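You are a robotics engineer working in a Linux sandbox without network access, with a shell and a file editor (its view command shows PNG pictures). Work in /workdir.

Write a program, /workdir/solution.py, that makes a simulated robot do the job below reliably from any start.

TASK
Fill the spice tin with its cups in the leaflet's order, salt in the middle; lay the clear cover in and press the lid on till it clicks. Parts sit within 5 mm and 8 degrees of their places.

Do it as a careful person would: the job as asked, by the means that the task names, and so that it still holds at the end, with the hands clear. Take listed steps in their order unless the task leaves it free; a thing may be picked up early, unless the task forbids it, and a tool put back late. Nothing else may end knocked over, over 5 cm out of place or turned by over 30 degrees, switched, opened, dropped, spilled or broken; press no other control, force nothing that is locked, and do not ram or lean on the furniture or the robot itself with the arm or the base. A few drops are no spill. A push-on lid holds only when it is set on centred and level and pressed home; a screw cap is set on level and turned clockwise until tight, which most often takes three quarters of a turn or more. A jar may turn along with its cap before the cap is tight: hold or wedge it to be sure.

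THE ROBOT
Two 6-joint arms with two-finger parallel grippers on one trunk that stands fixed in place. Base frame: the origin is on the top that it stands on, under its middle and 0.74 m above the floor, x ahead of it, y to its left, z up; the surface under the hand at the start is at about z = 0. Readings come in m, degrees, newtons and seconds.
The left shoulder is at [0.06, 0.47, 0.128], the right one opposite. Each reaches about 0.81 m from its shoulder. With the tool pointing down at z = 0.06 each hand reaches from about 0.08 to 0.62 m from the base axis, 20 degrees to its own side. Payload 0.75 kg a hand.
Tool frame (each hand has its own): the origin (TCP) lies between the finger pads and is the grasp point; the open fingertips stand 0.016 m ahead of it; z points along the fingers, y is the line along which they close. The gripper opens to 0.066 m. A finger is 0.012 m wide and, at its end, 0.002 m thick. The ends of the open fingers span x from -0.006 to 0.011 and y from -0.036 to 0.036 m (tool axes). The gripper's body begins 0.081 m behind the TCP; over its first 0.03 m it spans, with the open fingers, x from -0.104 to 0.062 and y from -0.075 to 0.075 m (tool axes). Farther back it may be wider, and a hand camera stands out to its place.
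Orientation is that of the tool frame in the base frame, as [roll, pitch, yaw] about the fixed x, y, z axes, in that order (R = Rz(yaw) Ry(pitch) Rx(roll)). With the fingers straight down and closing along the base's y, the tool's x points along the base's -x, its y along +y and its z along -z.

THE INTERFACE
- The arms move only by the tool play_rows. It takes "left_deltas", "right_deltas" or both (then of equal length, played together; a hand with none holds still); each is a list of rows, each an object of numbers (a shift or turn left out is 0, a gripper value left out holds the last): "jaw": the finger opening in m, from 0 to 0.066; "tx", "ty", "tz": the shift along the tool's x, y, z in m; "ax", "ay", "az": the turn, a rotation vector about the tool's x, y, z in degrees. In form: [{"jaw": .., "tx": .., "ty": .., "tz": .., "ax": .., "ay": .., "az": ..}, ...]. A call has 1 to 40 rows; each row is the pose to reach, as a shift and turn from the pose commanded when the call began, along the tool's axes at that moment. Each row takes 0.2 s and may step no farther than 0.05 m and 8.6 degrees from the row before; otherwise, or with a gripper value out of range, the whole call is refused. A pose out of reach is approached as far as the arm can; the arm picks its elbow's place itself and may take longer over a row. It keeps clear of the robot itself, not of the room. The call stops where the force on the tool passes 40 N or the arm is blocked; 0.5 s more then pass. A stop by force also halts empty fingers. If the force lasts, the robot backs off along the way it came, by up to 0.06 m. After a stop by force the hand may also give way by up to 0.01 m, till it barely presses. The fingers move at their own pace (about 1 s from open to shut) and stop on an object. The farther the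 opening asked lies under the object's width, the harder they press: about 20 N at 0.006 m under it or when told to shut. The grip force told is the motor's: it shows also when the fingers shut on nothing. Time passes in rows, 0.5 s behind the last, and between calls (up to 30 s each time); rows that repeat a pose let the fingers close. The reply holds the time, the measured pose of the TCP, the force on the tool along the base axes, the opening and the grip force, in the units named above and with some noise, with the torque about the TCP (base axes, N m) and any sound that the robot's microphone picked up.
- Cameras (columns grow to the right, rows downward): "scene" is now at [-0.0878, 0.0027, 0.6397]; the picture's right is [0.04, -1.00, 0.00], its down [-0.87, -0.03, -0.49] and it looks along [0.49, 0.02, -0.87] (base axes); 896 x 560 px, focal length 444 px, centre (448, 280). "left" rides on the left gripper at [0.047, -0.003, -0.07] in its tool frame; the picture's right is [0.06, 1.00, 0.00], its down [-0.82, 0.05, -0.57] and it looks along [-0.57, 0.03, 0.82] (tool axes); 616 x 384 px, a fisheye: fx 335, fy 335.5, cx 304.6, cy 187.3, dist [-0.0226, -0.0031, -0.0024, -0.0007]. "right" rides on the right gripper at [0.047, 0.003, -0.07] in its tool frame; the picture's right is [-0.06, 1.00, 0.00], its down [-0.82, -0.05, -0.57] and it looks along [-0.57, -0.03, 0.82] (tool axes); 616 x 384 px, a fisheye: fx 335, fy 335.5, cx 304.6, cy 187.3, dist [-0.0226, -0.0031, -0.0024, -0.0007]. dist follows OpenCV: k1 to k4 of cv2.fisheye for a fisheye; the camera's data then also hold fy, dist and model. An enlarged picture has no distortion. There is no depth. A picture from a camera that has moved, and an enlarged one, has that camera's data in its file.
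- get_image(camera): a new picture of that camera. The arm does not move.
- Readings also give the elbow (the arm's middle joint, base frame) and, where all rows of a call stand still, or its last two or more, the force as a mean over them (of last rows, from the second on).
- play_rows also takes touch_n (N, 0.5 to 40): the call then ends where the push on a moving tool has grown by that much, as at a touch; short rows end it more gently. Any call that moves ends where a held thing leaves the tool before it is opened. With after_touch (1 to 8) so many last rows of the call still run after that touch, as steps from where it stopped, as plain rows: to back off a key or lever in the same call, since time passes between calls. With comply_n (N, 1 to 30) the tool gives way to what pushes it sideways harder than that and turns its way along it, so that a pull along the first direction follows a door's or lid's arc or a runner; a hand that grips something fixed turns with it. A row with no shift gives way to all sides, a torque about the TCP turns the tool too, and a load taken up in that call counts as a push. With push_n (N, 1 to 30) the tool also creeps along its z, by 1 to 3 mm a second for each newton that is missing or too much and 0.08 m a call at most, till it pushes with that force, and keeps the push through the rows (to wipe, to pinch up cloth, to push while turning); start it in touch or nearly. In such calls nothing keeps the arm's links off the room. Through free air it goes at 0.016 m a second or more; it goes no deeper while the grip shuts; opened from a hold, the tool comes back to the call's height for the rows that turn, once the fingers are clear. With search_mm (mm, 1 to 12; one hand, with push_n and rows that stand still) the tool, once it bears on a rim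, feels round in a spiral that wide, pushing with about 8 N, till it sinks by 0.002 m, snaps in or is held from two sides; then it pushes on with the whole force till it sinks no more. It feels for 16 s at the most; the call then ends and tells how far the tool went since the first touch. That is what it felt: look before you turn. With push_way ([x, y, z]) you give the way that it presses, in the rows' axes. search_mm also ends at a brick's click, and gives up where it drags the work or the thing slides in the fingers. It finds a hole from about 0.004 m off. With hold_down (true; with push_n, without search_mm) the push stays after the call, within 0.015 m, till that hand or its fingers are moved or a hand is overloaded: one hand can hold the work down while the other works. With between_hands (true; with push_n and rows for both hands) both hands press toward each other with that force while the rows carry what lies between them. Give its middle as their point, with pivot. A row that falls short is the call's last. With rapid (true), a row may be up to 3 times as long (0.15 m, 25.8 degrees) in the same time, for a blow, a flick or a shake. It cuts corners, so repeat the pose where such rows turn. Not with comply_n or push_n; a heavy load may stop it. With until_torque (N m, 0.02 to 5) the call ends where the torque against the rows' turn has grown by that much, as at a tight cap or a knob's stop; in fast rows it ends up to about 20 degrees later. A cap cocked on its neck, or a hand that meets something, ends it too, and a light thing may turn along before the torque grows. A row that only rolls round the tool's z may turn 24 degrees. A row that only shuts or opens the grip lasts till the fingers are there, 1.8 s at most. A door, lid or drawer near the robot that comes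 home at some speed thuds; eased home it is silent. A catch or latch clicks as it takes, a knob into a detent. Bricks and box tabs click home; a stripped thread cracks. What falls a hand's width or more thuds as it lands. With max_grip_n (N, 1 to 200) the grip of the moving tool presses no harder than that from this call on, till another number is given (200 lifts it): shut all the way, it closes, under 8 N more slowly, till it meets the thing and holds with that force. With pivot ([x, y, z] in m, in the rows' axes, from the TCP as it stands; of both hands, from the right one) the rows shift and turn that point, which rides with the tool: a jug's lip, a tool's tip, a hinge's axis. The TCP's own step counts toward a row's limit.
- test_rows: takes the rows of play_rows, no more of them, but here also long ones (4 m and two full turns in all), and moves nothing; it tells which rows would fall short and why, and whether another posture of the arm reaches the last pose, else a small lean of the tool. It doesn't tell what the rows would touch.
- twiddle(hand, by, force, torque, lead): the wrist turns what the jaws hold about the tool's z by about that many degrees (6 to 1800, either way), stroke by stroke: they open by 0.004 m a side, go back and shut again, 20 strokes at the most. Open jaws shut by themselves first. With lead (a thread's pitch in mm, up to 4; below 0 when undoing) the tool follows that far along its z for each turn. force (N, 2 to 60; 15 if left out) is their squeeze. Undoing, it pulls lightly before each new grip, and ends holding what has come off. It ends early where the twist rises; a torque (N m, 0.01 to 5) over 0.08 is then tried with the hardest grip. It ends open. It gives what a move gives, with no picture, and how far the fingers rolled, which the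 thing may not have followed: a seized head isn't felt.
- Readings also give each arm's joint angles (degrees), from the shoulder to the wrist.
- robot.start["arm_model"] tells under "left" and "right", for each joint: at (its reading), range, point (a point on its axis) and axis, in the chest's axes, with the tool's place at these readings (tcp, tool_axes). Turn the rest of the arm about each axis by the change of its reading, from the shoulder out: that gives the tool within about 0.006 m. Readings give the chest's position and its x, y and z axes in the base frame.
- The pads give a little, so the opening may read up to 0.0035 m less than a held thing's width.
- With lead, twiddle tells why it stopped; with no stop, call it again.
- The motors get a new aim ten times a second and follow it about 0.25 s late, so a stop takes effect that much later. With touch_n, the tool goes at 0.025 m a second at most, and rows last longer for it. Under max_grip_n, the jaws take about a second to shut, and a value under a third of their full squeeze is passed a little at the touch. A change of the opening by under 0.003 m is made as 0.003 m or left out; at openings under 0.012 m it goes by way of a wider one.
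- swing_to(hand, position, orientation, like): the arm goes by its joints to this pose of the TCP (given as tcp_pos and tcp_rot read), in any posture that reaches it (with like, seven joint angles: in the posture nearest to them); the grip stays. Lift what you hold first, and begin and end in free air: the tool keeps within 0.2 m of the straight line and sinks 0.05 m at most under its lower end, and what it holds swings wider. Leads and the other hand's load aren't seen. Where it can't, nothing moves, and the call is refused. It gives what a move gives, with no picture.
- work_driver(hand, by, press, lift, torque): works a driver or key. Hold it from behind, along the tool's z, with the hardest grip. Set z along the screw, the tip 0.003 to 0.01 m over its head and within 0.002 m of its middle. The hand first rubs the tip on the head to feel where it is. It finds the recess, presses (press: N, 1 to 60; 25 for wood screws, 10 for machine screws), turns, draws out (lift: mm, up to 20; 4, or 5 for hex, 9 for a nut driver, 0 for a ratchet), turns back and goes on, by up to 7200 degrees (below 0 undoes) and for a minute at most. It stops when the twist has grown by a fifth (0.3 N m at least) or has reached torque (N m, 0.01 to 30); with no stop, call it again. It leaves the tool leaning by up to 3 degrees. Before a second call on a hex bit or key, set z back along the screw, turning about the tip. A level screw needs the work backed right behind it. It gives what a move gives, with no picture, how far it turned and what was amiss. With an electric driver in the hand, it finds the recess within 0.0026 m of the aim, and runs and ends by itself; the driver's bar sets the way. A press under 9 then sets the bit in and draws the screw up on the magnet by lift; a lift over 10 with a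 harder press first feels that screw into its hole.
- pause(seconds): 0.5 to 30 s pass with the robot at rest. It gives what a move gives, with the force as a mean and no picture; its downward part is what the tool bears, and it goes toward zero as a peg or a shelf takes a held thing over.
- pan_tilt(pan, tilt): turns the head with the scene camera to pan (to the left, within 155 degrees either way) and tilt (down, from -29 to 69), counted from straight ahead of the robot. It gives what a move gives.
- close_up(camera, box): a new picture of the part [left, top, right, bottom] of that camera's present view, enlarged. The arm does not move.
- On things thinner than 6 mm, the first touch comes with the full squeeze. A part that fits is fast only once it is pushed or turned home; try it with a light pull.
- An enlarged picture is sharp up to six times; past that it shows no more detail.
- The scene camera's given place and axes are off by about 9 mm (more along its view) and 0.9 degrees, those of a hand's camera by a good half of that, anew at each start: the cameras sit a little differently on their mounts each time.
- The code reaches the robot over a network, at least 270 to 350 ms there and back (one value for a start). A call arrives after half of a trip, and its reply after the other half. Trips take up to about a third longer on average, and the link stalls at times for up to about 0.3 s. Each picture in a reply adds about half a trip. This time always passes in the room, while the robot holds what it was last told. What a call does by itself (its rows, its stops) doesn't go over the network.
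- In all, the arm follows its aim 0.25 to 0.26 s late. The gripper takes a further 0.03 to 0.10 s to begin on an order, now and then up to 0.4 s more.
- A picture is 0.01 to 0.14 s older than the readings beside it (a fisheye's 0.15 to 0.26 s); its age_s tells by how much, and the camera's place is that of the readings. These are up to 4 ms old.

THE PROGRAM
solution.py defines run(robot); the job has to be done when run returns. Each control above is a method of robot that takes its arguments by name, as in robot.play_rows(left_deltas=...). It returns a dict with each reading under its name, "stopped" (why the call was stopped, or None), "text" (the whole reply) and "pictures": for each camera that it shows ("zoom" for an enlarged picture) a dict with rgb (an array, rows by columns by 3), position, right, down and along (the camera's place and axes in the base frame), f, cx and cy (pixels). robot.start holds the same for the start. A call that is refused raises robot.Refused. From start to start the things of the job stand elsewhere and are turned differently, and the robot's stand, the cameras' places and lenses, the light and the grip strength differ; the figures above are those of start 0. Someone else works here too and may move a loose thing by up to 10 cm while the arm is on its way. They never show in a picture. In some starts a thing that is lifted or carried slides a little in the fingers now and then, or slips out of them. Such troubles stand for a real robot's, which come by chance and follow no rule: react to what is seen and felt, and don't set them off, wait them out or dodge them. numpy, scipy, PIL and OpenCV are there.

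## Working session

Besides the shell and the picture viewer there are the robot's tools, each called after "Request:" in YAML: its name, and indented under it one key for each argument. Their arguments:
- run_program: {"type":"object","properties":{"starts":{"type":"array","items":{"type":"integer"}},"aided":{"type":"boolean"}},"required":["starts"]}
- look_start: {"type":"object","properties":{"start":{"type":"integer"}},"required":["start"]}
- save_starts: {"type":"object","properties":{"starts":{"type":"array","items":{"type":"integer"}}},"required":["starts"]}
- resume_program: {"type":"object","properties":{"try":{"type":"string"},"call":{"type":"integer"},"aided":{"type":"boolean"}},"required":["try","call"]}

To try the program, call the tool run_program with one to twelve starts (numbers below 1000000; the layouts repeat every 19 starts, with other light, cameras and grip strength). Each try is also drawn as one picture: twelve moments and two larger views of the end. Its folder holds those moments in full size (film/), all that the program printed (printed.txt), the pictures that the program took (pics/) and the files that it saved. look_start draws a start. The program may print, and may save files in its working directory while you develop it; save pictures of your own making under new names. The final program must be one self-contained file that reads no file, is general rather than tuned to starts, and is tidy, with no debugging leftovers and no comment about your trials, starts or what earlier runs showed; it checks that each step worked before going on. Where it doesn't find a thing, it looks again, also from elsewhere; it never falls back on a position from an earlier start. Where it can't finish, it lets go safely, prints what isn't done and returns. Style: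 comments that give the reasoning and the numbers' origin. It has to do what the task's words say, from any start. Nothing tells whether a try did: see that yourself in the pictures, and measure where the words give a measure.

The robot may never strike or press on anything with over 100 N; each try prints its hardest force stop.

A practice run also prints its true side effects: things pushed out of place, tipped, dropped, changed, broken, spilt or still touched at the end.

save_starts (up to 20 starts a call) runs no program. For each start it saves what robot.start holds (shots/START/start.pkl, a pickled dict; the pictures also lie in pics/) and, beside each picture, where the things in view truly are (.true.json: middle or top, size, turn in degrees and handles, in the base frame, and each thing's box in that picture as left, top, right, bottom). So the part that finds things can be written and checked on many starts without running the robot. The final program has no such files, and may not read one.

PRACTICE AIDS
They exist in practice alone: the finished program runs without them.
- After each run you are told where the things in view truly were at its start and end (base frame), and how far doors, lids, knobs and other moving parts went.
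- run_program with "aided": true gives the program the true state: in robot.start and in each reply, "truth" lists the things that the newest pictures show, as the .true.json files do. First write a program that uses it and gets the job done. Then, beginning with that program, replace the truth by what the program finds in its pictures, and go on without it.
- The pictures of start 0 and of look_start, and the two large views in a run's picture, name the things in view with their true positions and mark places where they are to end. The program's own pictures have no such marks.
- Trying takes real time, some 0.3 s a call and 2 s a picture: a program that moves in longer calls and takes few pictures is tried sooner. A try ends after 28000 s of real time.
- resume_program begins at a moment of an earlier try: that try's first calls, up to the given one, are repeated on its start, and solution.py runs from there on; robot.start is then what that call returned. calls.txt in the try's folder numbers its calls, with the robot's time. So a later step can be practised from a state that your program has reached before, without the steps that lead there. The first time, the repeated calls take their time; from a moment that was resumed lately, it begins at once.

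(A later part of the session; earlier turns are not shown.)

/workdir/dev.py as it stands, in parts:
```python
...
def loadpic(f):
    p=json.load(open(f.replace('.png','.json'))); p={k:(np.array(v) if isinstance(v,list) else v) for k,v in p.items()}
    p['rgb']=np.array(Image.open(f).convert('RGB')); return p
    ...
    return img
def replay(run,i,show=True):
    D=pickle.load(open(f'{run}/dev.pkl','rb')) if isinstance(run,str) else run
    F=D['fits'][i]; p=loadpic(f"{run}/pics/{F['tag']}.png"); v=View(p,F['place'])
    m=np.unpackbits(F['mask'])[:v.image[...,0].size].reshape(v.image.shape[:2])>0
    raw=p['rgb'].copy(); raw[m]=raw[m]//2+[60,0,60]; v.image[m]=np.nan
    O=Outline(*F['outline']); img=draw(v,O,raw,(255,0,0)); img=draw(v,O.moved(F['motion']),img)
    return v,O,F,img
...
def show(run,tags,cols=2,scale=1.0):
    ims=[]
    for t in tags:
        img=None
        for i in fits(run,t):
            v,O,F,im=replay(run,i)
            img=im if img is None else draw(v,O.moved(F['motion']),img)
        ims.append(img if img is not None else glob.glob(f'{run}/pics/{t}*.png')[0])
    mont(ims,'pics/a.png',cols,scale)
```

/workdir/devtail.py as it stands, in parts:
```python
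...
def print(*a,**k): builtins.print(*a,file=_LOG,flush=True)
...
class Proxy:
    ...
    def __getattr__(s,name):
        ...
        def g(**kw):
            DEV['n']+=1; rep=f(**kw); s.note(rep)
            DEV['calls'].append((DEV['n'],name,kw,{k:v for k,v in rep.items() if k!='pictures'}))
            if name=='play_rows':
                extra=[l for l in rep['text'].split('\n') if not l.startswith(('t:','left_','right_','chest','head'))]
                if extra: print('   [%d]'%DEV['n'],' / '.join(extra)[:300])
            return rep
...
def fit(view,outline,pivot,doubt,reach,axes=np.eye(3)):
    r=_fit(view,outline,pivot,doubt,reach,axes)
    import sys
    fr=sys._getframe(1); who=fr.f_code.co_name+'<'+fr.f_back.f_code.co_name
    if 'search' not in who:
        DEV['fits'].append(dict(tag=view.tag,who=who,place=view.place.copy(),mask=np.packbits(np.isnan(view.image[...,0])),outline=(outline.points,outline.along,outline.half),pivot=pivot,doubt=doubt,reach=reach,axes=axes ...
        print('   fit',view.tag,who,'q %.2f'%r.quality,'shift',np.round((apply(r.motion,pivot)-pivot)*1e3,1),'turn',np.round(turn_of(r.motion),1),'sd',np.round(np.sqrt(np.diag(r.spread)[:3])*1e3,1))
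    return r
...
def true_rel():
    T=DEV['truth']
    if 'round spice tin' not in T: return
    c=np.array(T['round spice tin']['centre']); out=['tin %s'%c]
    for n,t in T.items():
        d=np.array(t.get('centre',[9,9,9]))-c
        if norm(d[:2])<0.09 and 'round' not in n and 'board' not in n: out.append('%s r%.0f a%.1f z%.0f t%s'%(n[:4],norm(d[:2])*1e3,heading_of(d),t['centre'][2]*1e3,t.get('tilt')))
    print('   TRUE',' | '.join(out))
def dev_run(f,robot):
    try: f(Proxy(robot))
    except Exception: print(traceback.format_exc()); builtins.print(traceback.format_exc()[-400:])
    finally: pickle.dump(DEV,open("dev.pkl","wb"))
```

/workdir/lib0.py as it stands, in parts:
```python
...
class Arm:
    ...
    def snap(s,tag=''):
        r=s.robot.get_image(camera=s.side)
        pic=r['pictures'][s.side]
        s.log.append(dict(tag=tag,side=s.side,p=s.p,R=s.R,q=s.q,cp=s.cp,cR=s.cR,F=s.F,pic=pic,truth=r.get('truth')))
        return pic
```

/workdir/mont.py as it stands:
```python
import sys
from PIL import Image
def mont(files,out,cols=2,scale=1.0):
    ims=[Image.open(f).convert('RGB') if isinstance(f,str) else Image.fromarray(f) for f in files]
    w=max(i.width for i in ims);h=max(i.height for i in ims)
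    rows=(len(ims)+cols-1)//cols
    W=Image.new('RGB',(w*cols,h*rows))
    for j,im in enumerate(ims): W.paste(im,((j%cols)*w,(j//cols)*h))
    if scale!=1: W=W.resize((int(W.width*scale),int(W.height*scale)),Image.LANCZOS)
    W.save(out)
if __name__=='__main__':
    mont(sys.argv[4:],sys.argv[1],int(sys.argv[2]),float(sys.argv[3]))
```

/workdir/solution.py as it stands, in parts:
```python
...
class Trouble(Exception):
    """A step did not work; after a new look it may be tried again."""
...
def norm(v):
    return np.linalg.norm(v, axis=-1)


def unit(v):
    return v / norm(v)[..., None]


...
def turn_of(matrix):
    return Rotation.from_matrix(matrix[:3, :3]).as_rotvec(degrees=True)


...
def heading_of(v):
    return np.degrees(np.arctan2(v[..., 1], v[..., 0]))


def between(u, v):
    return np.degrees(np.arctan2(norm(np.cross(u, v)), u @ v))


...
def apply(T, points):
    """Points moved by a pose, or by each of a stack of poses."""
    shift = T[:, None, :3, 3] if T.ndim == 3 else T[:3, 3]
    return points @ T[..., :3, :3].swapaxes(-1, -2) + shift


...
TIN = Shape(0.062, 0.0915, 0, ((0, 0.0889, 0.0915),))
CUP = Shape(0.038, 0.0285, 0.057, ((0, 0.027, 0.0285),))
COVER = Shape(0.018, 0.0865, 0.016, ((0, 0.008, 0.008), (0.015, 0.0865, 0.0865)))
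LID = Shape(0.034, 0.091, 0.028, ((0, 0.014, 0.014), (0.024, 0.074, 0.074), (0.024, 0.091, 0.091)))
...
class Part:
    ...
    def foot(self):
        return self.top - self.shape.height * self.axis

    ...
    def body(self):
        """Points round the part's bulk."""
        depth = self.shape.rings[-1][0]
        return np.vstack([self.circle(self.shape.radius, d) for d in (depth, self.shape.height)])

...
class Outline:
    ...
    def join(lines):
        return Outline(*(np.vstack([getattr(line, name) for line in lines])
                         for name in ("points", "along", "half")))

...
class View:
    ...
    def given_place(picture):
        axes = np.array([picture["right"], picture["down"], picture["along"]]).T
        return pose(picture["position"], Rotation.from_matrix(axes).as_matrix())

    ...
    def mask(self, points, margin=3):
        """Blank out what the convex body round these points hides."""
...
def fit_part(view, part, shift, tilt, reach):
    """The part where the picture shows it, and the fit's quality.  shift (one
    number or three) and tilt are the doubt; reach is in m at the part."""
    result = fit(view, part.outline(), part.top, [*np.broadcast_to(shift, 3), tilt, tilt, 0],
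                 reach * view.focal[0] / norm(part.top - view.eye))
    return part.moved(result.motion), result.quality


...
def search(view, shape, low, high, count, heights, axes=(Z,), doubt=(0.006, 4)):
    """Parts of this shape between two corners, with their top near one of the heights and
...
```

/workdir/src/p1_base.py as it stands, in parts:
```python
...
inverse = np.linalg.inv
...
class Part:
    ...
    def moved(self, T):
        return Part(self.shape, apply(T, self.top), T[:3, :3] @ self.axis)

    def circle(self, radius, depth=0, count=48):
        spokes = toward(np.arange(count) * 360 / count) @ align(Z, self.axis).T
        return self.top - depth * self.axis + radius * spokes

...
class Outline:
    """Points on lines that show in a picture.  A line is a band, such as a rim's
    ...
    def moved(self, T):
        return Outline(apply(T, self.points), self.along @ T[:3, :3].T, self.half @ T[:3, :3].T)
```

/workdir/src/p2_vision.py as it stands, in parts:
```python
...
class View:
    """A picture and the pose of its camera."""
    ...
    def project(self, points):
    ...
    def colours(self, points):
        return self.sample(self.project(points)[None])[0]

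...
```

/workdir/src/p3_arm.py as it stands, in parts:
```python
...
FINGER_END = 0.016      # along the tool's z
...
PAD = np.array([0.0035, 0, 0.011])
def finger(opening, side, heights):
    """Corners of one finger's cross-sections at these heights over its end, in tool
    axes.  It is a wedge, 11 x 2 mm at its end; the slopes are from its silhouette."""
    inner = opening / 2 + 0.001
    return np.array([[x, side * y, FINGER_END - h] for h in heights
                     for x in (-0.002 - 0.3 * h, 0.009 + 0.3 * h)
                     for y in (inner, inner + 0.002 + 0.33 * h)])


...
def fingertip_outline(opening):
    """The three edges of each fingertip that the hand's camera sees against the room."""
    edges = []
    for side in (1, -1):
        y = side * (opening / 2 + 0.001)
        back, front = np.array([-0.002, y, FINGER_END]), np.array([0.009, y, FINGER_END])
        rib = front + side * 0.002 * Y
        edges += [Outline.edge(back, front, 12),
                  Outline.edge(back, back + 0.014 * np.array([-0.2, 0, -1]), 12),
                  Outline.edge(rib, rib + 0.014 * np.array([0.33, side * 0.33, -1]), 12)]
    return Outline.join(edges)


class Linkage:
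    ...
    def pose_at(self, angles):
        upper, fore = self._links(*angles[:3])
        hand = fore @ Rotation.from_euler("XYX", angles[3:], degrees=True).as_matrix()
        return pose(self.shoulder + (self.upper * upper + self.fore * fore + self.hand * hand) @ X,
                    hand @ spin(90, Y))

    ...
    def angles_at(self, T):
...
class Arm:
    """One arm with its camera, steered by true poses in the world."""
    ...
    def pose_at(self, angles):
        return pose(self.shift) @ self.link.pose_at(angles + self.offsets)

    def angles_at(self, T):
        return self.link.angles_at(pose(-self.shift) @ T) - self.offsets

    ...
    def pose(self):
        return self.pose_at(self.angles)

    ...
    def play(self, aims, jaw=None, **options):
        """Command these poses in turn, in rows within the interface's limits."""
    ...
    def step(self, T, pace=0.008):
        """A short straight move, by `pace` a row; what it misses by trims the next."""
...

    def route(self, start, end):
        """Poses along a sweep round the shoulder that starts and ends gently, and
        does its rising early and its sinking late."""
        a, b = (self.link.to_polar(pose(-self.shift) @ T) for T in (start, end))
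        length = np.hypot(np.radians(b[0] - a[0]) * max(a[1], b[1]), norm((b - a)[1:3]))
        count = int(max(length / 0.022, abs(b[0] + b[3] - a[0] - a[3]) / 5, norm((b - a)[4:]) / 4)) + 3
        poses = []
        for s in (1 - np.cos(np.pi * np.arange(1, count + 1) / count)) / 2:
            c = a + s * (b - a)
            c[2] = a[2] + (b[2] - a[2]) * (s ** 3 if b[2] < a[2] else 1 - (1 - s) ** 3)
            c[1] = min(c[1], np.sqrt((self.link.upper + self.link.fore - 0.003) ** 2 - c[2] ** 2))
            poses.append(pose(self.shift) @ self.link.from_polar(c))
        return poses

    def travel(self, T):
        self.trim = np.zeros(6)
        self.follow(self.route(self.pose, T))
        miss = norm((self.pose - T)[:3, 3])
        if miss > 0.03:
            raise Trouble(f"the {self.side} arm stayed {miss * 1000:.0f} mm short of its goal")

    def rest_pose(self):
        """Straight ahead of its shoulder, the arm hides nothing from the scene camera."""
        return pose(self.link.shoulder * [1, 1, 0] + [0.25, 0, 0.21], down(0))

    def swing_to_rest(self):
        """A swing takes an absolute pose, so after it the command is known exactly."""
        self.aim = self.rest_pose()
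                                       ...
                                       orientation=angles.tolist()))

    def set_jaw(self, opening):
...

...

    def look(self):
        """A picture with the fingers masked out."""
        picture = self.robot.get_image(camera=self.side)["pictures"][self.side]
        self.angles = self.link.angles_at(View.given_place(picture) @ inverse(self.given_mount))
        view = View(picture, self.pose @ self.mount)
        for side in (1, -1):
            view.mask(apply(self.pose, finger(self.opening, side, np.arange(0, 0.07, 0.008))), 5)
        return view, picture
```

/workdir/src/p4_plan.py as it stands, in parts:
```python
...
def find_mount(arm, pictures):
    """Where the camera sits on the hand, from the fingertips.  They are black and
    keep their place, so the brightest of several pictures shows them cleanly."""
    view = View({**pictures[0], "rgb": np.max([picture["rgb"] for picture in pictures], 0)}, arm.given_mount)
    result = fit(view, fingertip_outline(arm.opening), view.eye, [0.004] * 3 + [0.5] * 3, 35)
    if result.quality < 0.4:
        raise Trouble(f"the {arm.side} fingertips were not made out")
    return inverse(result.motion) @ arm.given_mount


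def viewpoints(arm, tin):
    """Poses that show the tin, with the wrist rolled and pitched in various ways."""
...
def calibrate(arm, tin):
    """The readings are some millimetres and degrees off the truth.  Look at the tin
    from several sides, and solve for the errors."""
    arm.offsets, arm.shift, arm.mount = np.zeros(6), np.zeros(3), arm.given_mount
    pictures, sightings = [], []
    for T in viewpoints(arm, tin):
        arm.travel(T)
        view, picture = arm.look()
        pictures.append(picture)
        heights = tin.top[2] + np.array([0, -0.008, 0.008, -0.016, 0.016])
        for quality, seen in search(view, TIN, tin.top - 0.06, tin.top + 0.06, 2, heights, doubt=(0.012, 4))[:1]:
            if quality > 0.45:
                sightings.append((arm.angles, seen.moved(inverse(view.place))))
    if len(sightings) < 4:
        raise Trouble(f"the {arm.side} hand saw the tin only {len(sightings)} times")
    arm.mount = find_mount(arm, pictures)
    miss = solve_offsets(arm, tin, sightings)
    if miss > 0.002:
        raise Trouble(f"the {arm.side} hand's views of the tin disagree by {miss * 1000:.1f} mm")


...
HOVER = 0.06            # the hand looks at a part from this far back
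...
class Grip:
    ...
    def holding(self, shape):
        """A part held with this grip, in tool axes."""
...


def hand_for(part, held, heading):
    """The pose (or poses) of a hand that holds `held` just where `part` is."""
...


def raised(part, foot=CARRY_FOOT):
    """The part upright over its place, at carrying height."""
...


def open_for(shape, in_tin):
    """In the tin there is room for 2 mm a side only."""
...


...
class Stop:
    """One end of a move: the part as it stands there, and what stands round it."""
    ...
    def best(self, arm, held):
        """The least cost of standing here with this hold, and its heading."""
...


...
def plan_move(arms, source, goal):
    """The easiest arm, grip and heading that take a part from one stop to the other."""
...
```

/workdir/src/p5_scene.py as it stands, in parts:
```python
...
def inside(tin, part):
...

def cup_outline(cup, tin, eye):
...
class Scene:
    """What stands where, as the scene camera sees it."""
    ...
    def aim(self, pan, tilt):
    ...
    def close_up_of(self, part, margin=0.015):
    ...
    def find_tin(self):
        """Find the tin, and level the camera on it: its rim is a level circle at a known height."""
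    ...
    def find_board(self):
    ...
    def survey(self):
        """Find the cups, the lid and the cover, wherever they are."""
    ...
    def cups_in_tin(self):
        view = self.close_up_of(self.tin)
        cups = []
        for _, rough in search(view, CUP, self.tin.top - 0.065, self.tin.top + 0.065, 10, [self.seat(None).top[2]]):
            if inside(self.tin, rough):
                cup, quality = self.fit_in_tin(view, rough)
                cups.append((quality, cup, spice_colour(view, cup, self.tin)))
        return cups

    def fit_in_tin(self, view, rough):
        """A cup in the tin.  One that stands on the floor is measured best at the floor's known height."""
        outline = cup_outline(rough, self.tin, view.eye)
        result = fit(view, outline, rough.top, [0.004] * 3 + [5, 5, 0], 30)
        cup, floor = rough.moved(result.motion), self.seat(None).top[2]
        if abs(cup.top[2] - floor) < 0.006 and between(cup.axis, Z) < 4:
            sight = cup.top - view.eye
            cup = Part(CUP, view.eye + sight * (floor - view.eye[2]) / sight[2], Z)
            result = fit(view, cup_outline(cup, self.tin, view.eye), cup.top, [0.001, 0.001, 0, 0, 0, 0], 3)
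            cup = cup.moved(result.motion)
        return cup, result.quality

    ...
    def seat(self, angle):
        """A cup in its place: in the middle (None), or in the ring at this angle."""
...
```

```bash
cd /workdir && cat runs/013_start1/log.txt | cut -c1-200
```

```text
   fit 006_zoom fit_part<find_tin q 0.87 shift [-0.2  0.1  1. ] turn [-0.5  0.2  0. ] sd [0.1 0.  0.3]
   fit 006_zoom fit_part<find_tin q 0.37 shift [-2.   0.4  4.1] turn [-0.4  0.3  0. ] sd [0.1 0.1 0.3]
   fit 005_scene find_board<main q 0.61 shift [-5.7  0.1  4.6] turn [ 0.   0.  -0.9] sd [0.2 0.2 0.3]
   fit 011_zoom fit_in_tin<cups_in_tin q 0.10 shift [8.5 2.6 4.5] turn [-1.6 -1.1  0. ] sd [1.6 0.2 2.8]
   fit 011_zoom fit_in_tin<cups_in_tin q 0.09 shift [0.1 0.8 0. ] turn [0. 0. 0.] sd [0.1 0.1 0. ]
   fit 011_zoom fit_in_tin<cups_in_tin q 0.09 shift [ 0.7 -1.5  1.9] turn [ 3.  -3.9  0. ] sd [1.4 0.2 2.4]
   fit 011_zoom fit_in_tin<cups_in_tin q 0.08 shift [0.4 0.2 0. ] turn [0. 0. 0.] sd [0.1 0.1 0. ]
   fit 011_zoom fit_in_tin<cups_in_tin q 0.11 shift [-0.  -0.1  0.1] turn [0.4 0.2 0. ] sd [1.3 0.2 2.4]
   fit 011_zoom fit_in_tin<cups_in_tin q 0.05 shift [5.3 1.4 2.9] turn [-0.7 -2.3  0. ] sd [1.7 0.3 2.8]
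   fit 011_zoom fit_in_tin<cups_in_tin q 0.06 shift [-0.   0.3  0. ] turn [0. 0. 0.] sd [0.1 0.1 0. ]
   fit 011_zoom fit_in_tin<cups_in_tin q 0.06 shift [3.4 2.4 3.3] turn [ 3.4 -4.   0. ] sd [1.4 0.3 2.5]
   fit 011_zoom fit_in_tin<cups_in_tin q 0.06 shift [-0.3 -1.8  1.8] turn [-0.9 -1.8  0. ] sd [1.3 0.4 2.8]
   fit 011_zoom fit_in_tin<cups_in_tin q 0.02 shift [-2.2  1.4 -0.2] turn [-1.6  0.7  0. ] sd [1.2 0.3 2.9]
   fit 011_zoom fit_in_tin<cups_in_tin q 0.02 shift [-0.7  0.   0. ] turn [0. 0. 0.] sd [0.2 0.2 0. ]
   fit 011_zoom fit_in_tin<cups_in_tin q 0.02 shift [-3.8  1.4 -0.4] turn [1.3 1.7 0. ] sd [1.3 0.3 3.4]
   fit 011_zoom fit_in_tin<cups_in_tin q 0.00 shift [ 0.1 -0.6  0. ] turn [0. 0. 0.] sd [1. 1. 0.]
   fit 011_zoom fit_in_tin<cups_in_tin q 0.03 shift [-1.9  2.9 -0.8] turn [ 1.4 -0.1  0. ] sd [1.2 0.3 3.1]
   fit 011_zoom fit_in_tin<cups_in_tin q 0.02 shift [ 0. -0.  0.] turn [0. 0. 0.] sd [0.3 0.2 0. ]
tin [-14. -16.  -0.] tilt 0/0
lid [-22. -16.   7.] tilt 0/0
cover [-13. -16.   5.] tilt 0/0
salt [-18. -15.  -0.] tilt 0/0
oregano [-19. -18.  -1.] tilt 20/20
chilli [-11. -18.  -2.] tilt 0/0
turmeric [-10. -10.  -1.] tilt 0/0
cumin [-13. -19.  -1.] tilt 1/0
peppercorn [-13. -11.  -1.] tilt 1/0
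coriander [-11. -17.   0.] tilt 0/0
   [12] left joints allow a turn about the tool's z of: [160.0, -180.0]
   [14] left joints allow a turn about the tool's z of: [270.0, -70.0]
   [16] left joints allow a turn about the tool's z of: [280.0, -60.0]
   [18] left joints allow a turn about the tool's z of: [150.0, -190.0]
   [20] left joints allow a turn about the tool's z of: [100.0, -240.0]
   [22] left joints allow a turn about the tool's z of: [70.0, -280.0]
   fit 014_left find_mount<calibrate q 0.55 shift [ 0.9 -0.2  1.1] turn [-0.  -0.2  0.1] sd [0.6 0.7 0.3]
left [-0.6  0.1  0.1 -0.5 -1.   0.1] [-10.3177 -14.0189   2.8169] [-0.4  0.1 -0.8] [-0.2  0.1 -0. ]
   [24] left joints allow a turn about the tool's z of: [170.0, -170.0]
   [25] right joints allow a turn about the tool's z of: [170.0, -170.0]
   [27] right joints allow a turn about the tool's z of: [230.0, -110.0]
   [29] right joints allow a turn about the tool's z of: [280.0, -60.0]
   [31] right joints allow a turn about the tool's z of: [140.0, -200.0]
   [33] right joints allow a turn about the tool's z of: [100.0, -240.0]
   [35] right joints allow a turn about the tool's z of: [70.0, -280.0]
   fit 027_right find_mount<calibrate q 0.54 shift [-4.1 -2.3 14.4] turn [0.5 0.  0.1] sd [0.6 0.7 0.4]
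right [ 0.1  0.1 -0.3  1.1  1.1 -2.7] [ -8.9731 -18.1871   0.3275] [  4.8   1.9 -14.1] [-0.4  0.6  0.2]
   [37] right joints allow a turn about the tool's z of: [160.0, -180.0]
```

```bash
cd /workdir && rm -f pics/a.png && python3 - <<'E'
from dev import *
r='runs/013_start1'; D=pickle.load(open(r+'/dev.pkl','rb')); ims=[]
for F in D['fits']:
    if 'find_mount' in F['who']:
        side=F['tag'][4:]; fs=sorted(glob.glob(f'{r}/pics/0[1-9]*_{side}.png')); P=[loadpic(f) for f in fs]
        p={**P[0],'rgb':np.max([q['rgb'] for q in P],0)}; v=View(p,F['place']); O=Outline(*F['outline'])
        img=cv2.resize(p['rgb'][50:210,130:480],None,fx=4,fy=4,interpolation=cv2.INTER_CUBIC)
        for u in v.project(O.moved(F['motion']).points): cv2.circle(img,tuple(np.rint((u-[130,50]+.5)*4-.5).astype(int).tolist()),1,(0,255,0),-1)
        ims.append(np.hstack([img[:,50:450],img[:,950:1350]]))
mont(ims,'pics/a.png',2,0.9)
E
```

```text
(no output)
```

View /workdir/pics/a.png

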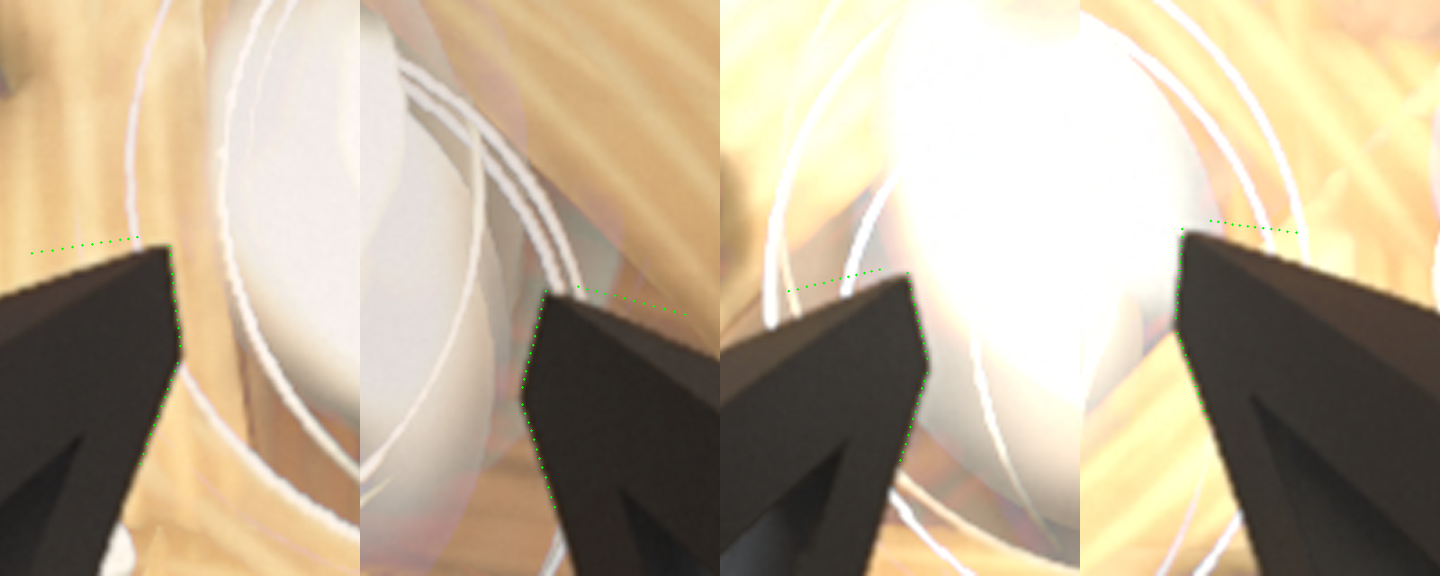

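```bash
cd /workdir && python3 - <<'E'
from dev import *
r='runs/013_start1'; D=pickle.load(open(r+'/dev.pkl','rb'))
for F in D['fits']:
    if 'find_mount' in F['who']:
        side=F['tag'][4:]; P=[loadpic(f) for f in sorted(glob.glob(f'{r}/pics/0[1-9]*_{side}.png'))]
        v=View({**P[0],'rgb':np.max([q['rgb'] for q in P],0)},inverse(F['motion'])@F['place'])
        for sd in (1,-1):
            out=[]
            for h in (0,0.002,0.004,0.008,0.012,0.016,0.024,0.032):
                xs=np.arange(0.004,0.03,0.0001); pts=np.c_[xs,0*xs+sd*(0.0355+0.33*h),0*xs+0.016-h]
                c=v.colours(pts).mean(1); g=np.gradient(gaussian_filter1d(c,2)); out.append(xs[np.nanargmax(g)]*1e3)
            out2=[]
            for h in (0.001,0.004,0.008,0.012,0.016,0.024,0.032,0.045):
                xs=np.arange(-0.025,0.002,0.0001); pts=np.c_[xs,0*xs+sd*0.034,0*xs+0.016-h]
                c=v.colours(pts).mean(1); g=np.gradient(gaussian_filter1d(c,2)); out2.append(xs[np.nanargmin(g)]*1e3)
            print(side,sd,np.round(out,1),np.round(out2,1))
E
```

```text
left 1 [ 7.9  8.6  9.1 10.  10.9 11.9 13.6 15.4] [ -2.7  -2.8  -3.4  -4.4 -23.4  -6.6  -8.2 -10.6]
left -1 [ 8.1  8.5  9.   9.9 10.7 11.6 13.5 15.3] [-2.5 -3.3 -3.8 -4.6 -5.1 -6.3 -7.4 -9.9]
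right 1 [ 7.9  8.4  8.9  9.6 10.6 11.4 13.3 14.9] [ -2.8  -3.4  -3.8  -4.7  -4.9  -6.1 -12.6  -9.1]
right -1 [ 7.9  8.5  8.9  9.8 10.7 11.5 13.4 15.1] [-2.6 -2.8 -4.4 -4.3 -5.8 -6.7 -8.2 -9.8]
```

```bash
cd /workdir && python3 - <<'E'
s=open('src/p3_arm.py').read()
s=s.replace("for x in (-0.002 - 0.3 * h, 0.009 + 0.3 * h)","for x in (-0.002 - 0.3 * h, 0.0087 + 0.225 * h)")
s=s.replace("np.array([0.009, y, FINGER_END])","np.array([0.0087, y, FINGER_END])").replace("side * 0.002 * Y","side * 0.0015 * Y")
s=s.replace("np.array([-0.2, 0, -1])","np.array([-0.17, 0, -1])").replace("np.array([0.33, side * 0.33, -1])","np.array([0.225, side * 0.33, -1])")
a=s.index("    def look(self):")
s=s[:a]+'''    def snap(self):
        picture = self.robot.get_image(camera=self.side)["pictures"][self.side]
        self.angles = self.link.angles_at(View.given_place(picture) @ inverse(self.given_mount))
        return picture

    def view(self, picture, angles):
        """A picture taken at these joint readings, with the fingers masked out."""
        T = self.pose_at(angles)
        view = View(picture, T @ self.mount)
        for side in (1, -1):
            view.mask(apply(T, finger(self.opening, side, np.arange(0, 0.07, 0.008))))
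        return view

    def look(self):
        return self.view(self.snap(), self.angles)


'''
s=s.replace('''    def route(self, start, end):''','''    def ease(self, T, back=Z, aside=0.0012, stride=0.03):
        """Come down to a pose along the line from `back`, in steps that shrink, since the
        joints' friction lets each miss by some 3 mm in height.  Ends within `aside` of
        the line if it can.  Returns the height left, which is large if the way was blocked."""
        point = PAD if self.held is None else self.held.foot

        def miss():
            off = apply(self.pose, point) - apply(T, point)
            return off[2] / back[2], norm(off - off[2] / back[2] * back)

        stalls = there = 0
        for _ in range(20):
            height, off_line = miss()
            there += height < 0.002
            if abs(height) < 0.002 and off_line < aside or there > 4 or stalls > 2:
                break
            left = max(min(0.3 * height, height - 0.005), height - stride, 0)
            self.step(pose(left * back) @ T)
            stalls = stalls + 1 if height > 0.002 and height - miss()[0] < 0.001 else 0
        return miss()[0]

    def route(self, start, end):''')
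open('src/p3_arm.py','w').write(s)
s=open('src/p4_plan.py').read()
s=s.replace("view.eye, [0.004] * 3 + [0.5] * 3, 35)","view.eye,\n                 [0.005, 0.005, 0.008, 0.5, 0.5, 0.5], 50, view.place[:3, :3])")
a=s.index("    pictures, sightings = [], []"); b=s.index("    miss = solve_offsets")
s=s[:a]+'''    shots, sightings = [], []
    for T in viewpoints(arm, tin):
        arm.travel(T)
        shots.append((arm.snap(), arm.angles))
    if len(shots) < 4:
        raise Trouble(f"the {arm.side} hand cannot get round the tin to look at it")
    arm.mount = find_mount(arm, [picture for picture, _ in shots])
    heights = tin.top[2] + np.array([0, -0.008, 0.008, -0.016, 0.016])
    for picture, angles in shots:
        view = arm.view(picture, angles)
        for quality, seen in search(view, TIN, tin.top - 0.06, tin.top + 0.06, 2, heights, doubt=(0.012, 4))[:1]:
            if quality > 0.45:
                sightings.append((angles, seen.moved(inverse(view.place))))
    if len(sightings) < 4:
        raise Trouble(f"the {arm.side} hand saw the tin only {len(sightings)} times")
'''+s[b:]
open('src/p4_plan.py','w').write(s)
s=open('src/p5_scene.py').read()
s=s.replace('''        for _, rough in search(view, CUP, self.tin.top - 0.065, self.tin.top + 0.065, 10, [self.seat(None).top[2]]):
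            if inside(self.tin, rough):''','''        middle = self.seat(None).top
        for quality, rough in search(view, CUP, middle - 0.065, middle + 0.065, 10, [middle[2]]):
            if quality > 0.2 and inside(self.tin, rough):''')
s=s.replace('''    def fit_in_tin(self''','''    def check_tin(self, names):
        """Measure the tin and these cups in it again, in one close-up."""
        view = self.close_up_of(self.tin)
        tin, quality = fit_part(view, self.tin, (0.003, 0.003, 0.0003), 0.2, 0.012)
        if quality < 0.45:
            raise Trouble("the tin is not where it was")
        self.parts["tin"] = Part(TIN, np.r_[tin.top[:2], self.tin.top[2]], Z)
        for name in names:
            self.parts[name], quality = self.fit_in_tin(view, self.parts[name])
            if quality < 0.33:
                raise Trouble(f"the {name} cup is not where it was put")

    def fit_in_tin(self''')
open('src/p5_scene.py','w').write(s)
E
cat > src/p6_job.py <<'E'
# ---------------------------------------------------------------- the job

ORDER = [("salt", None), ("oregano", 90), ("chilli", 30), ("turmeric", -30),
         ("cumin", -90), ("peppercorn", -150), ("coriander", 150)]


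class Job:
    def __init__(self, robot):
        self.robot = robot
        self.arms = [Arm(robot, side) for side in ("left", "right")]
        self.scene = Scene(robot)

    def stop(self, name, part):
        tin = self.scene.tin
        in_tin = part.shape is CUP and inside(tin, part)
        above = raised(part)
        if in_tin:      # pass the rim well inside it
            above = above.moved(pose(0.25 * (tin.top - part.top) * [1, 1, 0]))
        others = [other for key, other in self.scene.parts.items() if key != name]
        return Stop(part, others, self.scene.board, above, in_tin)

    def cups_in_tin(self):
        return [name for name, part in self.scene.parts.items() if part.shape is CUP and inside(self.scene.tin, part)]

    # ---- what a hand's camera measures

    def sight(self, arm, name, part):
        """A part that is about to be gripped."""
        seen, quality = fit_part(arm.look(), part, 0.005, 3, 0.012)
        if quality < 0.33:
            raise Trouble(f"the {name} is not where it was")
        return replace(seen, axis=Z) if between(seen.axis, Z) < 3 else seen

    def check_hold(self, arm, name):
        """Measure how the part sits in the fingers now.  Returns the picture, with the part masked out."""
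        view = arm.look()
        T = arm.pose
        part = arm.held.moved(T)
        if arm.opening < part.shape.grip_width - 0.006:
            arm.held = None
            raise Trouble(f"the {name} has slipped out of the fingers")
        # Between flat pads it can only slide in their plane, and swing about the line between them.
        result = fit(view, part.outline(), apply(T, PAD), [0.003, 0.001, 0.003, 1.5, 4, 1.5], 35, T[:3, :3])
        if result.quality > 0.3:
            part = part.moved(result.motion)
            arm.held = part.moved(inverse(T))
        if part.shape is CUP:
            view.mask(part.body())
        else:
            view.mask(np.vstack([part.circle(part.shape.grip_width / 2, depth) for depth in (0, part.shape.height)]))
        if part.shape is LID:
            band = np.stack([part.circle(radius, depth) for radius in LID.rings[1][1:2] + (LID.radius,)
                             for depth in (LID.rings[1][0], LID.height)], 1)
            for k in range(len(band)):
                view.mask(np.vstack([band[k - 1], band[k]]))
        return view

    def sight_tin(self, view, goal):
        """The motion from where the tin is thought to be to where this arm sees it.
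        The cups that are in it already give further rims to go by."""
        tin = self.scene.tin
        outline = Outline.join([tin.outline(192)] + [cup_outline(self.scene.parts[name], tin, view.eye)
                                                     for name in self.cups_in_tin()])
        result = fit(view, outline, goal.top, [0.002] * 3 + [0.5] * 3, 25)
        if result.quality < 0.25:
            raise Trouble("the tin is not where it was")
        return result.motion

    # ---- picking up and putting down

    def pick(self, move, name):
        arm, part = move.arm, self.scene.parts[name]
        source = self.stop(name, part)
        held = move.grip.holding(part.shape)
        arm.set_jaw(open_for(part.shape, source.in_tin))
        arm.travel(hand_for(part, held, move.heading) @ pose(-HOVER * Z))
        part = self.sight(arm, name, part)
        arm.step(hand_for(part, held, move.heading) @ pose(-0.03 * Z))
        part = self.sight(arm, name, part)
        T = hand_for(part, held, move.heading)
        if arm.ease(T, -T[:3, 2]) > 0.005:
            raise Trouble(f"the fingers did not get down round the {name}")
        arm.set_jaw(0)
        if abs(arm.opening - part.shape.grip_width) > 0.006:
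            raise Trouble(f"the fingers did not close on the {name}")
        arm.held = part.moved(inverse(arm.pose))
        del self.scene.parts[name]
        arm.step(pose((0.045 if source.in_tin else 0.025) * Z) @ arm.pose)
        self.check_hold(arm, name)
        arm.travel(hand_for(source.above, arm.held, move.heading))

    def bring(self, arm, name, goal, gate):
        """Carry the held part over its goal in the tin, and on down to the height `gate`
        for its foot, just over the first edge that it could catch on.  Returns the
        hand's pose at the goal, as measured from there."""
        stop = self.stop(name, goal)
        cost, heading = stop.best(arm, arm.held)
        if np.isinf(cost):
            raise Trouble(f"the {name} cannot be put in as it is held")
        arm.travel(hand_for(stop.above, arm.held, heading))
        up = pose((gate - goal.foot[2]) * Z)
        for aside in (0.002, 0.0006):
            local = self.sight_tin(self.check_hold(arm, name), goal)
            T = hand_for(goal.moved(local), arm.held, heading)
            back = unit(apply(arm.pose - T, arm.held.foot) - up[:3, 3]) if aside > 0.001 else Z
            arm.ease(up @ T, back, aside)
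        return T

    def release(self, arm, name, opening):
        self.scene.parts[name] = arm.held.moved(arm.pose)
        arm.set_jaw(opening)
        arm.held = None
        arm.step(arm.pose @ pose(-0.02 * Z))
        arm.step(arm.pose @ pose(-(HOVER - 0.02) * Z), 0.02)
        arm.travel(arm.rest_pose())

    def take(self, name, goal):
        move = plan_move(self.arms, self.stop(name, self.scene.parts[name]), self.stop(name, goal))
        print(name, move.arm.side, move.grip, move.heading, move.cost)
        self.pick(move, name)
        return move.arm

    def put_cup(self, name, angle):
        goal = self.scene.seat(angle)
        arm = self.take(name, goal)
        T = self.bring(arm, name, goal, goal.top[2] + 0.007)
        left = arm.ease(pose(0.0005 * Z) @ T, stride=0.012)
        print("left", left)
        self.release(arm, name, open_for(CUP, True))
        self.scene.parts[name] = goal
        self.scene.check_tin(self.cups_in_tin())

    def put_cover(self):
        goal = Part(COVER, self.scene.seat(None).top + COVER.height * Z, Z)
        arm = self.take("cover", goal)
        T = self.bring(arm, "cover", goal, self.scene.tin.top[2] + 0.007)
        print("left", arm.ease(T, stride=0.012))
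        self.release(arm, "cover", open_for(COVER, False))

    def put_lid(self):
        goal = Part(LID, self.scene.tin.top + LID.height * Z, Z)
        arm = self.take("lid", goal)
        T = self.bring(arm, "lid", goal, self.scene.tin.top[2] + 0.007)
        print("left", arm.ease(pose(-0.008 * Z) @ T, stride=0.006))
        for force in (10, 20, 30):
            reply = arm.play([arm.aim] * 12, push_n=force, push_way=(inverse(arm.aim)[:3, :3] @ -Z).tolist())
            print(force, (arm.pose - T)[:3, 3], reply["text"])
            if "click" in reply["text"]:
                break
        self.release(arm, "lid", open_for(LID, False))

    def prepare(self):
        for arm in self.arms:
            arm.swing_to_rest()
        self.scene.aim(0, 57)
        self.scene.find_tin()
        self.scene.find_board()
        self.scene.survey()
        for arm in self.arms:
            calibrate(arm, self.scene.tin)
            arm.travel(arm.rest_pose())


E
cat > tail_job.py <<'E'
_so=solve_offsets
def solve_offsets(a,tin,s):
    m=_so(a,tin,s); print('CAL',a.side,len(s),'miss %.1f'%(m*1e3),a.offsets.round(1),(a.shift*1e3).round(1),((a.mount-a.given_mount)[:3,3]*1e3).round(1),turn_of(inverse(a.given_mount)@a.mount).round(1)); return m
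_ch=Job.check_hold
def _c(s,arm,name):
    v=_ch(s,arm,name); print('   held',name,(arm.held.top*1e3).round(1),'axis',np.degrees(arm.held.axis[:2]).round(1),'op',arm.opening); return v
Job.check_hold=_c
_ct=Scene.check_tin
def _t(s,names):
    _ct(s,names); true_rel(); print('   SEEN',' | '.join('%s r%.1f a%.1f z%.1f t%.0f'%(n[:4],norm((s.parts[n].top-s.tin.top)[:2])*1e3,heading_of(s.parts[n].top-s.tin.top),s.parts[n].top[2]*1e3,between(s.parts[n].axis,Z)) for n in names))
Scene.check_tin=_t
def main(robot):
    J=Job(robot); J.prepare()
    for n,a in ORDER: J.put_cup(n,a)
    J.put_cover(); J.scene.close_up_of(J.scene.tin); true_rel()
    J.put_lid(); J.scene.close_up_of(J.scene.tin); true_rel()
def run(robot): dev_run(main,robot)
E
sed -i "s/if not l.startswith(('t:','left_','right_','chest','head'))/if not l.startswith(('t:','left_','right_','chest','head','left joints','right joints'))/" devtail.py
cat src/p*.py devtail.py tail_job.py > solution.py
```

```text
(no output)
```

Request:
run_program:
  starts: [0]
  aided: true

```text
start 0: the program ran to its end; ended at 149 s after 67 calls; force stops 0; side effects: none; picture: runs/014_start0/film.png
truly, at the start (base frame, m): round spice tin middle [0.32, -0.005, 0.043], turned -90.0 degrees; salt cup middle [0.186, -0.249, 0.025], turned 154.0 degrees; turmeric cup middle [0.223, 0.32, 0.031], turned 165.0 degrees; chilli cup middle [0.477, -0.005, 0.031], turned -90.0 degrees; oregano cup middle [0.196, -0.156, 0.027], turned 119.0 degrees; coriander cup middle [0.477, 0.083, 0.031], turned -90.0 degrees; peppercorn cup middle [0.198, 0.157, 0.027], turned 71.0 degrees; cumin cup middle [0.465, -0.084, 0.031], turned -13.0 degrees; clear cover middle [0.429, 0.279, 0.021], turned -90.0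 degrees; spice tin lid middle [0.413, -0.237, 0.029], turned -90.0 degrees; dark wooden board middle [0.365, -0.005, 0.006], turned -90.0 degrees; spice tin leaflet middle [0.625, -0.005, 0.133], turned -90.0 degrees; red napkin middle [0.356, 0.485, 0.021], its own corners [[0.315, 0.506, 0.001], [0.341, 0.385, 0.003], [0.331, 0.545, 0.03], [0.366, 0.573, 0.001]], 20% lying open
truly, at the end (base frame, m): round spice tin middle [0.32, -0.005, 0.043], turned -90.0 degrees; salt cup middle [0.32, -0.006, 0.035], turned 21.0 degrees; turmeric cup middle [0.223, 0.32, 0.031], turned 165.0 degrees; chilli cup middle [0.477, -0.005, 0.031], turned -90.0 degrees; oregano cup middle [0.196, -0.156, 0.027], turned 119.0 degrees; coriander cup middle [0.477, 0.083, 0.031], turned -90.0 degrees; peppercorn cup middle [0.198, 0.157, 0.027], turned 71.0 degrees; cumin cup middle [0.465, -0.084, 0.031], turned -13.0 degrees; clear cover middle [0.429, 0.279, 0.021], turned -90.0 degrees; spice tin lid middle [0.413, -0.237, 0.029], turned -90.0 degrees; red napkin middle [0.356, 0.485, 0.021], its own corners [[0.315, 0.506, 0.001], [0.341, 0.385, 0.003], [0.331, 0.545, 0.03], [0.366, 0.573, 0.001]], 20% lying open; dark wooden board middle [0.365, -0.005, 0.006], turned -90.0 degrees; red tape gun middle [0.159, 0.766, 0.029], turned 10.0 degrees; spice tin leaflet middle [0.625, -0.005, 0.133], turned -90.0 degrees
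^^^
  File "solution.py", line 1173, in put_cup
    arm = self.take(name, goal)
  File "solution.py", line 1168, in take
    self.pick(move, name)
    ~~~~~~~~~^^^^^^^^^^^^
  File "solution.py", line 1125, in pick
    part = self.sight(arm, name, part)
  File "solution.py", line 1079, in sight
    raise Trouble(f"the {name} is not where it was")
<run_path>.Trouble: the oregano is not where it was
```

```bash
cd /workdir; wc runs/014_start0/log.txt; sed -n '4,62p' runs/014_start0/log.txt | cut -c1-170
```

```text
  59  842 4620 runs/014_start0/log.txt
   fit 013_left find_mount<calibrate q 0.74 shift [-1.1 -2.7 -2.3] turn [ 0.3 -0.2 -0. ] sd [0.4 0.7 0.3]
CAL left 6 miss 0.3 [ 0.2 -0.2  0.2  0.3 -0.2  0.8] [ 9.4 -4.9  1.7] [1.3 2.7 2.4] [0.1 0.3 0.3]
   fit 026_right find_mount<calibrate q 0.74 shift [ -1.6  -1.2 -11.5] turn [ 0.7 -0.4 -0.2] sd [0.4 0.7 0.2]
CAL right 6 miss 0.4 [-0.7 -0.1 -0.1  0.4  3.4 -1. ] [18.8 -1.9  0.2] [ 2.3  1.4 11.8] [-0.   0.4  0.4]
salt right Grip(lean=10, ahead=0, depth=0.0065) 150.0 0.3172196789345285
   fit 040_right fit_part<sight q 0.48 shift [3.8 0.6 3.7] turn [1.8 0.6 0. ] sd [0.  0.1 0.2]
   step[40] z 85.0 err r,t,z [ 2.1 -0.6  2.6] rot [-0.2 -0.3  0.2] way [-1. -1.  1.] trim [ 0.02 -0.04  0.29] bend 129
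   fit 042_right fit_part<sight q 0.54 shift [1.8 0.1 1.6] turn [-2.5  0.5  0. ] sd [0.  0.1 0.1]
   step[42] z 63.2 err r,t,z [-0.2 -0.6 -0.3] rot [ 0.2 -0.1 -0.1] way [-1. -1.  1.] trim [ 0.21 -0.07  0.22] bend 130
   step[43] z 58.1 err r,t,z [ 0.7 -0.1  1.1] rot [ 0.1  0.  -0.2] way [ 1. -1.  1.] trim [ 0.24 -0.06  0.39] bend 130
   step[44] z 54.5 err r,t,z [0.5 0.1 0.1] rot [ 0.1  0.  -0.2] way [ 1. -1.  1.] trim [0.25 0.   0.47] bend 130
   step[46] z 77.1 err r,t,z [-1.8  0.5 -1.4] rot [-0.1  0.4  0.5] way [ 1.  1. -1.] trim [0.17 0.04 0.34] bend 128
   fit 048_right check_hold<_c q 0.51 shift [-0.4  0.2 -1.1] turn [0.1 0.  0. ] sd [0.1 0.1 0.1]
   held salt [1.9 0.1 4.8] axis [-9.8  0. ] op 0.056
   fit 051_right check_hold<_c q 0.63 shift [ 2.9  0.5 -2.8] turn [-0.1 -0.1 -0. ] sd [0.1 0.  0.1]
   held salt [-0.5 -0.1  8.1] axis [-9.8  0.1] op 0.056
   fit 051_right sight_tin<bring q 0.63 shift [-0.7  0.2  0.6] turn [0.1 0.  0. ] sd [0.4 0.2 0.1]
   step[51] z 115.6 err r,t,z [ 0.  -1.3 -1.4] rot [-0.  0. -0.] way [ 1. -1.  1.] trim [ 0.07  0.05 -0.07] bend 56
   step[52] z 108.0 err r,t,z [-0.1 -0.2 -0.5] rot [ 0.1  0.  -0. ] way [ 1. -1.  1.] trim [ 0.11  0.07 -0.11] bend 57
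   step[53] z 106.9 err r,t,z [0.  0.7 1.4] rot [-0.   0.1 -0.1] way [ 1. -1.  1.] trim [0.06 0.09 0.1 ] bend 57
   fit 055_right check_hold<_c q 0.67 shift [ 0.1  0.  -0.1] turn [ 0. -0.  0.] sd [0.1 0.1 0.1]
   held salt [-0.6 -0.1  8.2] axis [-9.7  0.1] op 0.056
   fit 055_right sight_tin<bring q 0.75 shift [-0.6  0.4  0.9] turn [0.1 0.1 0. ] sd [0.2 0.2 0. ]
   step[55] z 95.0 err r,t,z [1.3 1.4 0.5] rot [ 0.2 -0.2  0.1] way [-1. -1.  1.] trim [-0.    0.14  0.25] bend 58
   step[56] z 83.5 err r,t,z [-0.8  0.5  0.5] rot [0.1 0.  0.1] way [-1. -1.  1.] trim [-0.01  0.03  0.12] bend 60
   step[57] z 72.0 err r,t,z [1.3 0.3 0.5] rot [0.1 0.  0. ] way [-1. -1.  1.] trim [-0.02  0.17  0.43] bend 60
   step[58] z 64.6 err r,t,z [0.4 0.2 0. ] rot [-0.  -0.  -0.1] way [-1. -1.  1.] trim [-0.04  0.2   0.49] bend 61
   step[59] z 63.2 err r,t,z [0.7 0.  1.8] rot [-0.1 -0.3 -0. ] way [-1. -1.  1.] trim [-0.06  0.09  0.49] bend 62
left 0.0017922787420756592
   step[61] z 75.6 err r,t,z [-2.1 -1.3 -5.2] rot [-0.1  0.6 -0.2] way [ 1.  1. -1.] trim [0.02 0.25 0.17] bend 61
   step[62] z 113.0 err r,t,z [-1.3 -1.4 -2. ] rot [ 0.   0.  -0.1] way [ 1.  1. -1.] trim [ 0.12  0.13 -0.25] bend 59
   fit 065_zoom fit_part<check_tin q 0.76 shift [ 0.  0. -0.] turn [-0.  0.  0.] sd [0.1 0.  0.2]
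   fit 065_zoom fit_in_tin<check_tin q 0.84 shift [ 1.3 -1.2  0.6] turn [ 0.2 -0.3  0. ] sd [0.5 0.  0.8]
   fit 065_zoom fit_in_tin<check_tin q 0.80 shift [0. 0. 0.] turn [0. 0. 0.] sd [0. 0. 0.]
   TRUE tin [ 0.32  -0.005  0.043] | salt r1 a-90.0 z35 t0
   SEEN salt r2.0 a-35.8 z52.0 t0
oregano right Grip(lean=30, ahead=0, depth=0.0065) 155.0 1.301398122214382
   fit 068_right fit_part<sight q 0.29 shift [ 0.8  0.1 -3.7] turn [11.7  0.9  0. ] sd [0.1 0.1 0.3]
Traceback (most recent call last):
  File "solution.py", line 1261, in dev_run
    try: f(Proxy(robot))
         ~^^^^^^^^^^^^^^
  File "solution.py", line 1277, in main
    for n,a in ORDER: J.put_cup(n,a)
                      ~~~~~~~~~^^^^^
  File "solution.py", line 1173, in put_cup
    arm = self.take(name, goal)
  File "solution.py", line 1168, in take
    self.pick(move, name)
    ~~~~~~~~~^^^^^^^^^^^^
  File "solution.py", line 1125, in pick
    part = self.sight(arm, name, part)
  File "solution.py", line 1079, in sight
    raise Trouble(f"the {name} is not where it was")
<run_path>.Trouble: the oregano is not where it was
```

```bash
cd /workdir && rm -f pics/a.png && python3 -c "
from dev import *
show('runs/014_start0',['040','051','055','068'],2,1.1)"
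```

```text
Traceback (most recent call last):
  File "<string>", line 3, in <module>
    show('runs/014_start0',['040','051','055','068'],2,1.1)
    ~~~~^^^^^^^^^^^^^^^^^^^^^^^^^^^^^^^^^^^^^^^^^^^^^^^^^^^
  File "/workdir/dev.py", line 34, in show
    v,O,F,im=replay(run,i)
             ~~~~~~^^^^^^^
  File "/workdir/dev.py", line 22, in replay
    F=D['fits'][i]; p=loadpic(f"{run}/pics/{F['tag']}.png"); v=View(p,F['place'])
                      ~~~~~~~^^^^^^^^^^^^^^^^^^^^^^^^^^^^^^
  File "/workdir/dev.py", line 7, in loadpic
    p=json.load(open(f.replace('.png','.json'))); p={k:(np.array(v) if isinstance(v,list) else v) for k,v in p.items()}
                ~~~~^^^^^^^^^^^^^^^^^^^^^^^^^^^
FileNotFoundError: [Errno 2] No such file or directory: 'runs/014_start0/pics/040_right.json'
```

View /workdir/pics/a.png

```text
The path /workdir/pics/a.png does not exist. Please provide a valid path.
```

```bash
cd /workdir && ls runs/014_start0/pics/*.png | xargs -n1 basename | tr '\n' ' '; python3 - <<'E'
s=open('/workdir/dev.py').read()
s=s.replace("def replay(run,i,show=True):",'''def picfile(run,tag):
    D=pickle.load(open(f'{run}/dev.pkl','rb')); fs=sorted(f for f in glob.glob(f'{run}/pics/*.png') if not os.path.basename(f).startswith('000'))
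    tags=['%03d'%(c[0]+sum(d[1]=='pan_tilt' for d in D['calls'][:c[0]])) for c in D['calls'] if c[1] in('get_image','close_up')]
    return fs[tags.index(tag[:3])]
def replay(run,i,show=True):''').replace('''loadpic(f"{run}/pics/{F['tag']}.png")''','''loadpic(picfile(run,F['tag']))''').replace("glob.glob(f'{run}/pics/{t}*.png')[0]","picfile(run,t)")
open('/workdir/dev.py','w').write(s)
E
python3 -c "
from dev import *
show('runs/014_start0',['040','051','055','068'],2,1.1)"
```

```text
000_left.png 000_right.png 000_scene.png 005_scene.png 006_zoom.png 007_zoom.png 008_zoom.png 009_zoom.png 010_zoom.png 012_zoom.png 015_left.png 017_left.png 020_left.png 023_left.png 025_left.png 028_left.png 033_right.png 035_right.png 038_right.png 041_right.png 043_right.png 046_right.png 052_right.png 054_right.png 061_right.png 066_right.png 070_right.png 083_zoom.png 087_right.png 
```

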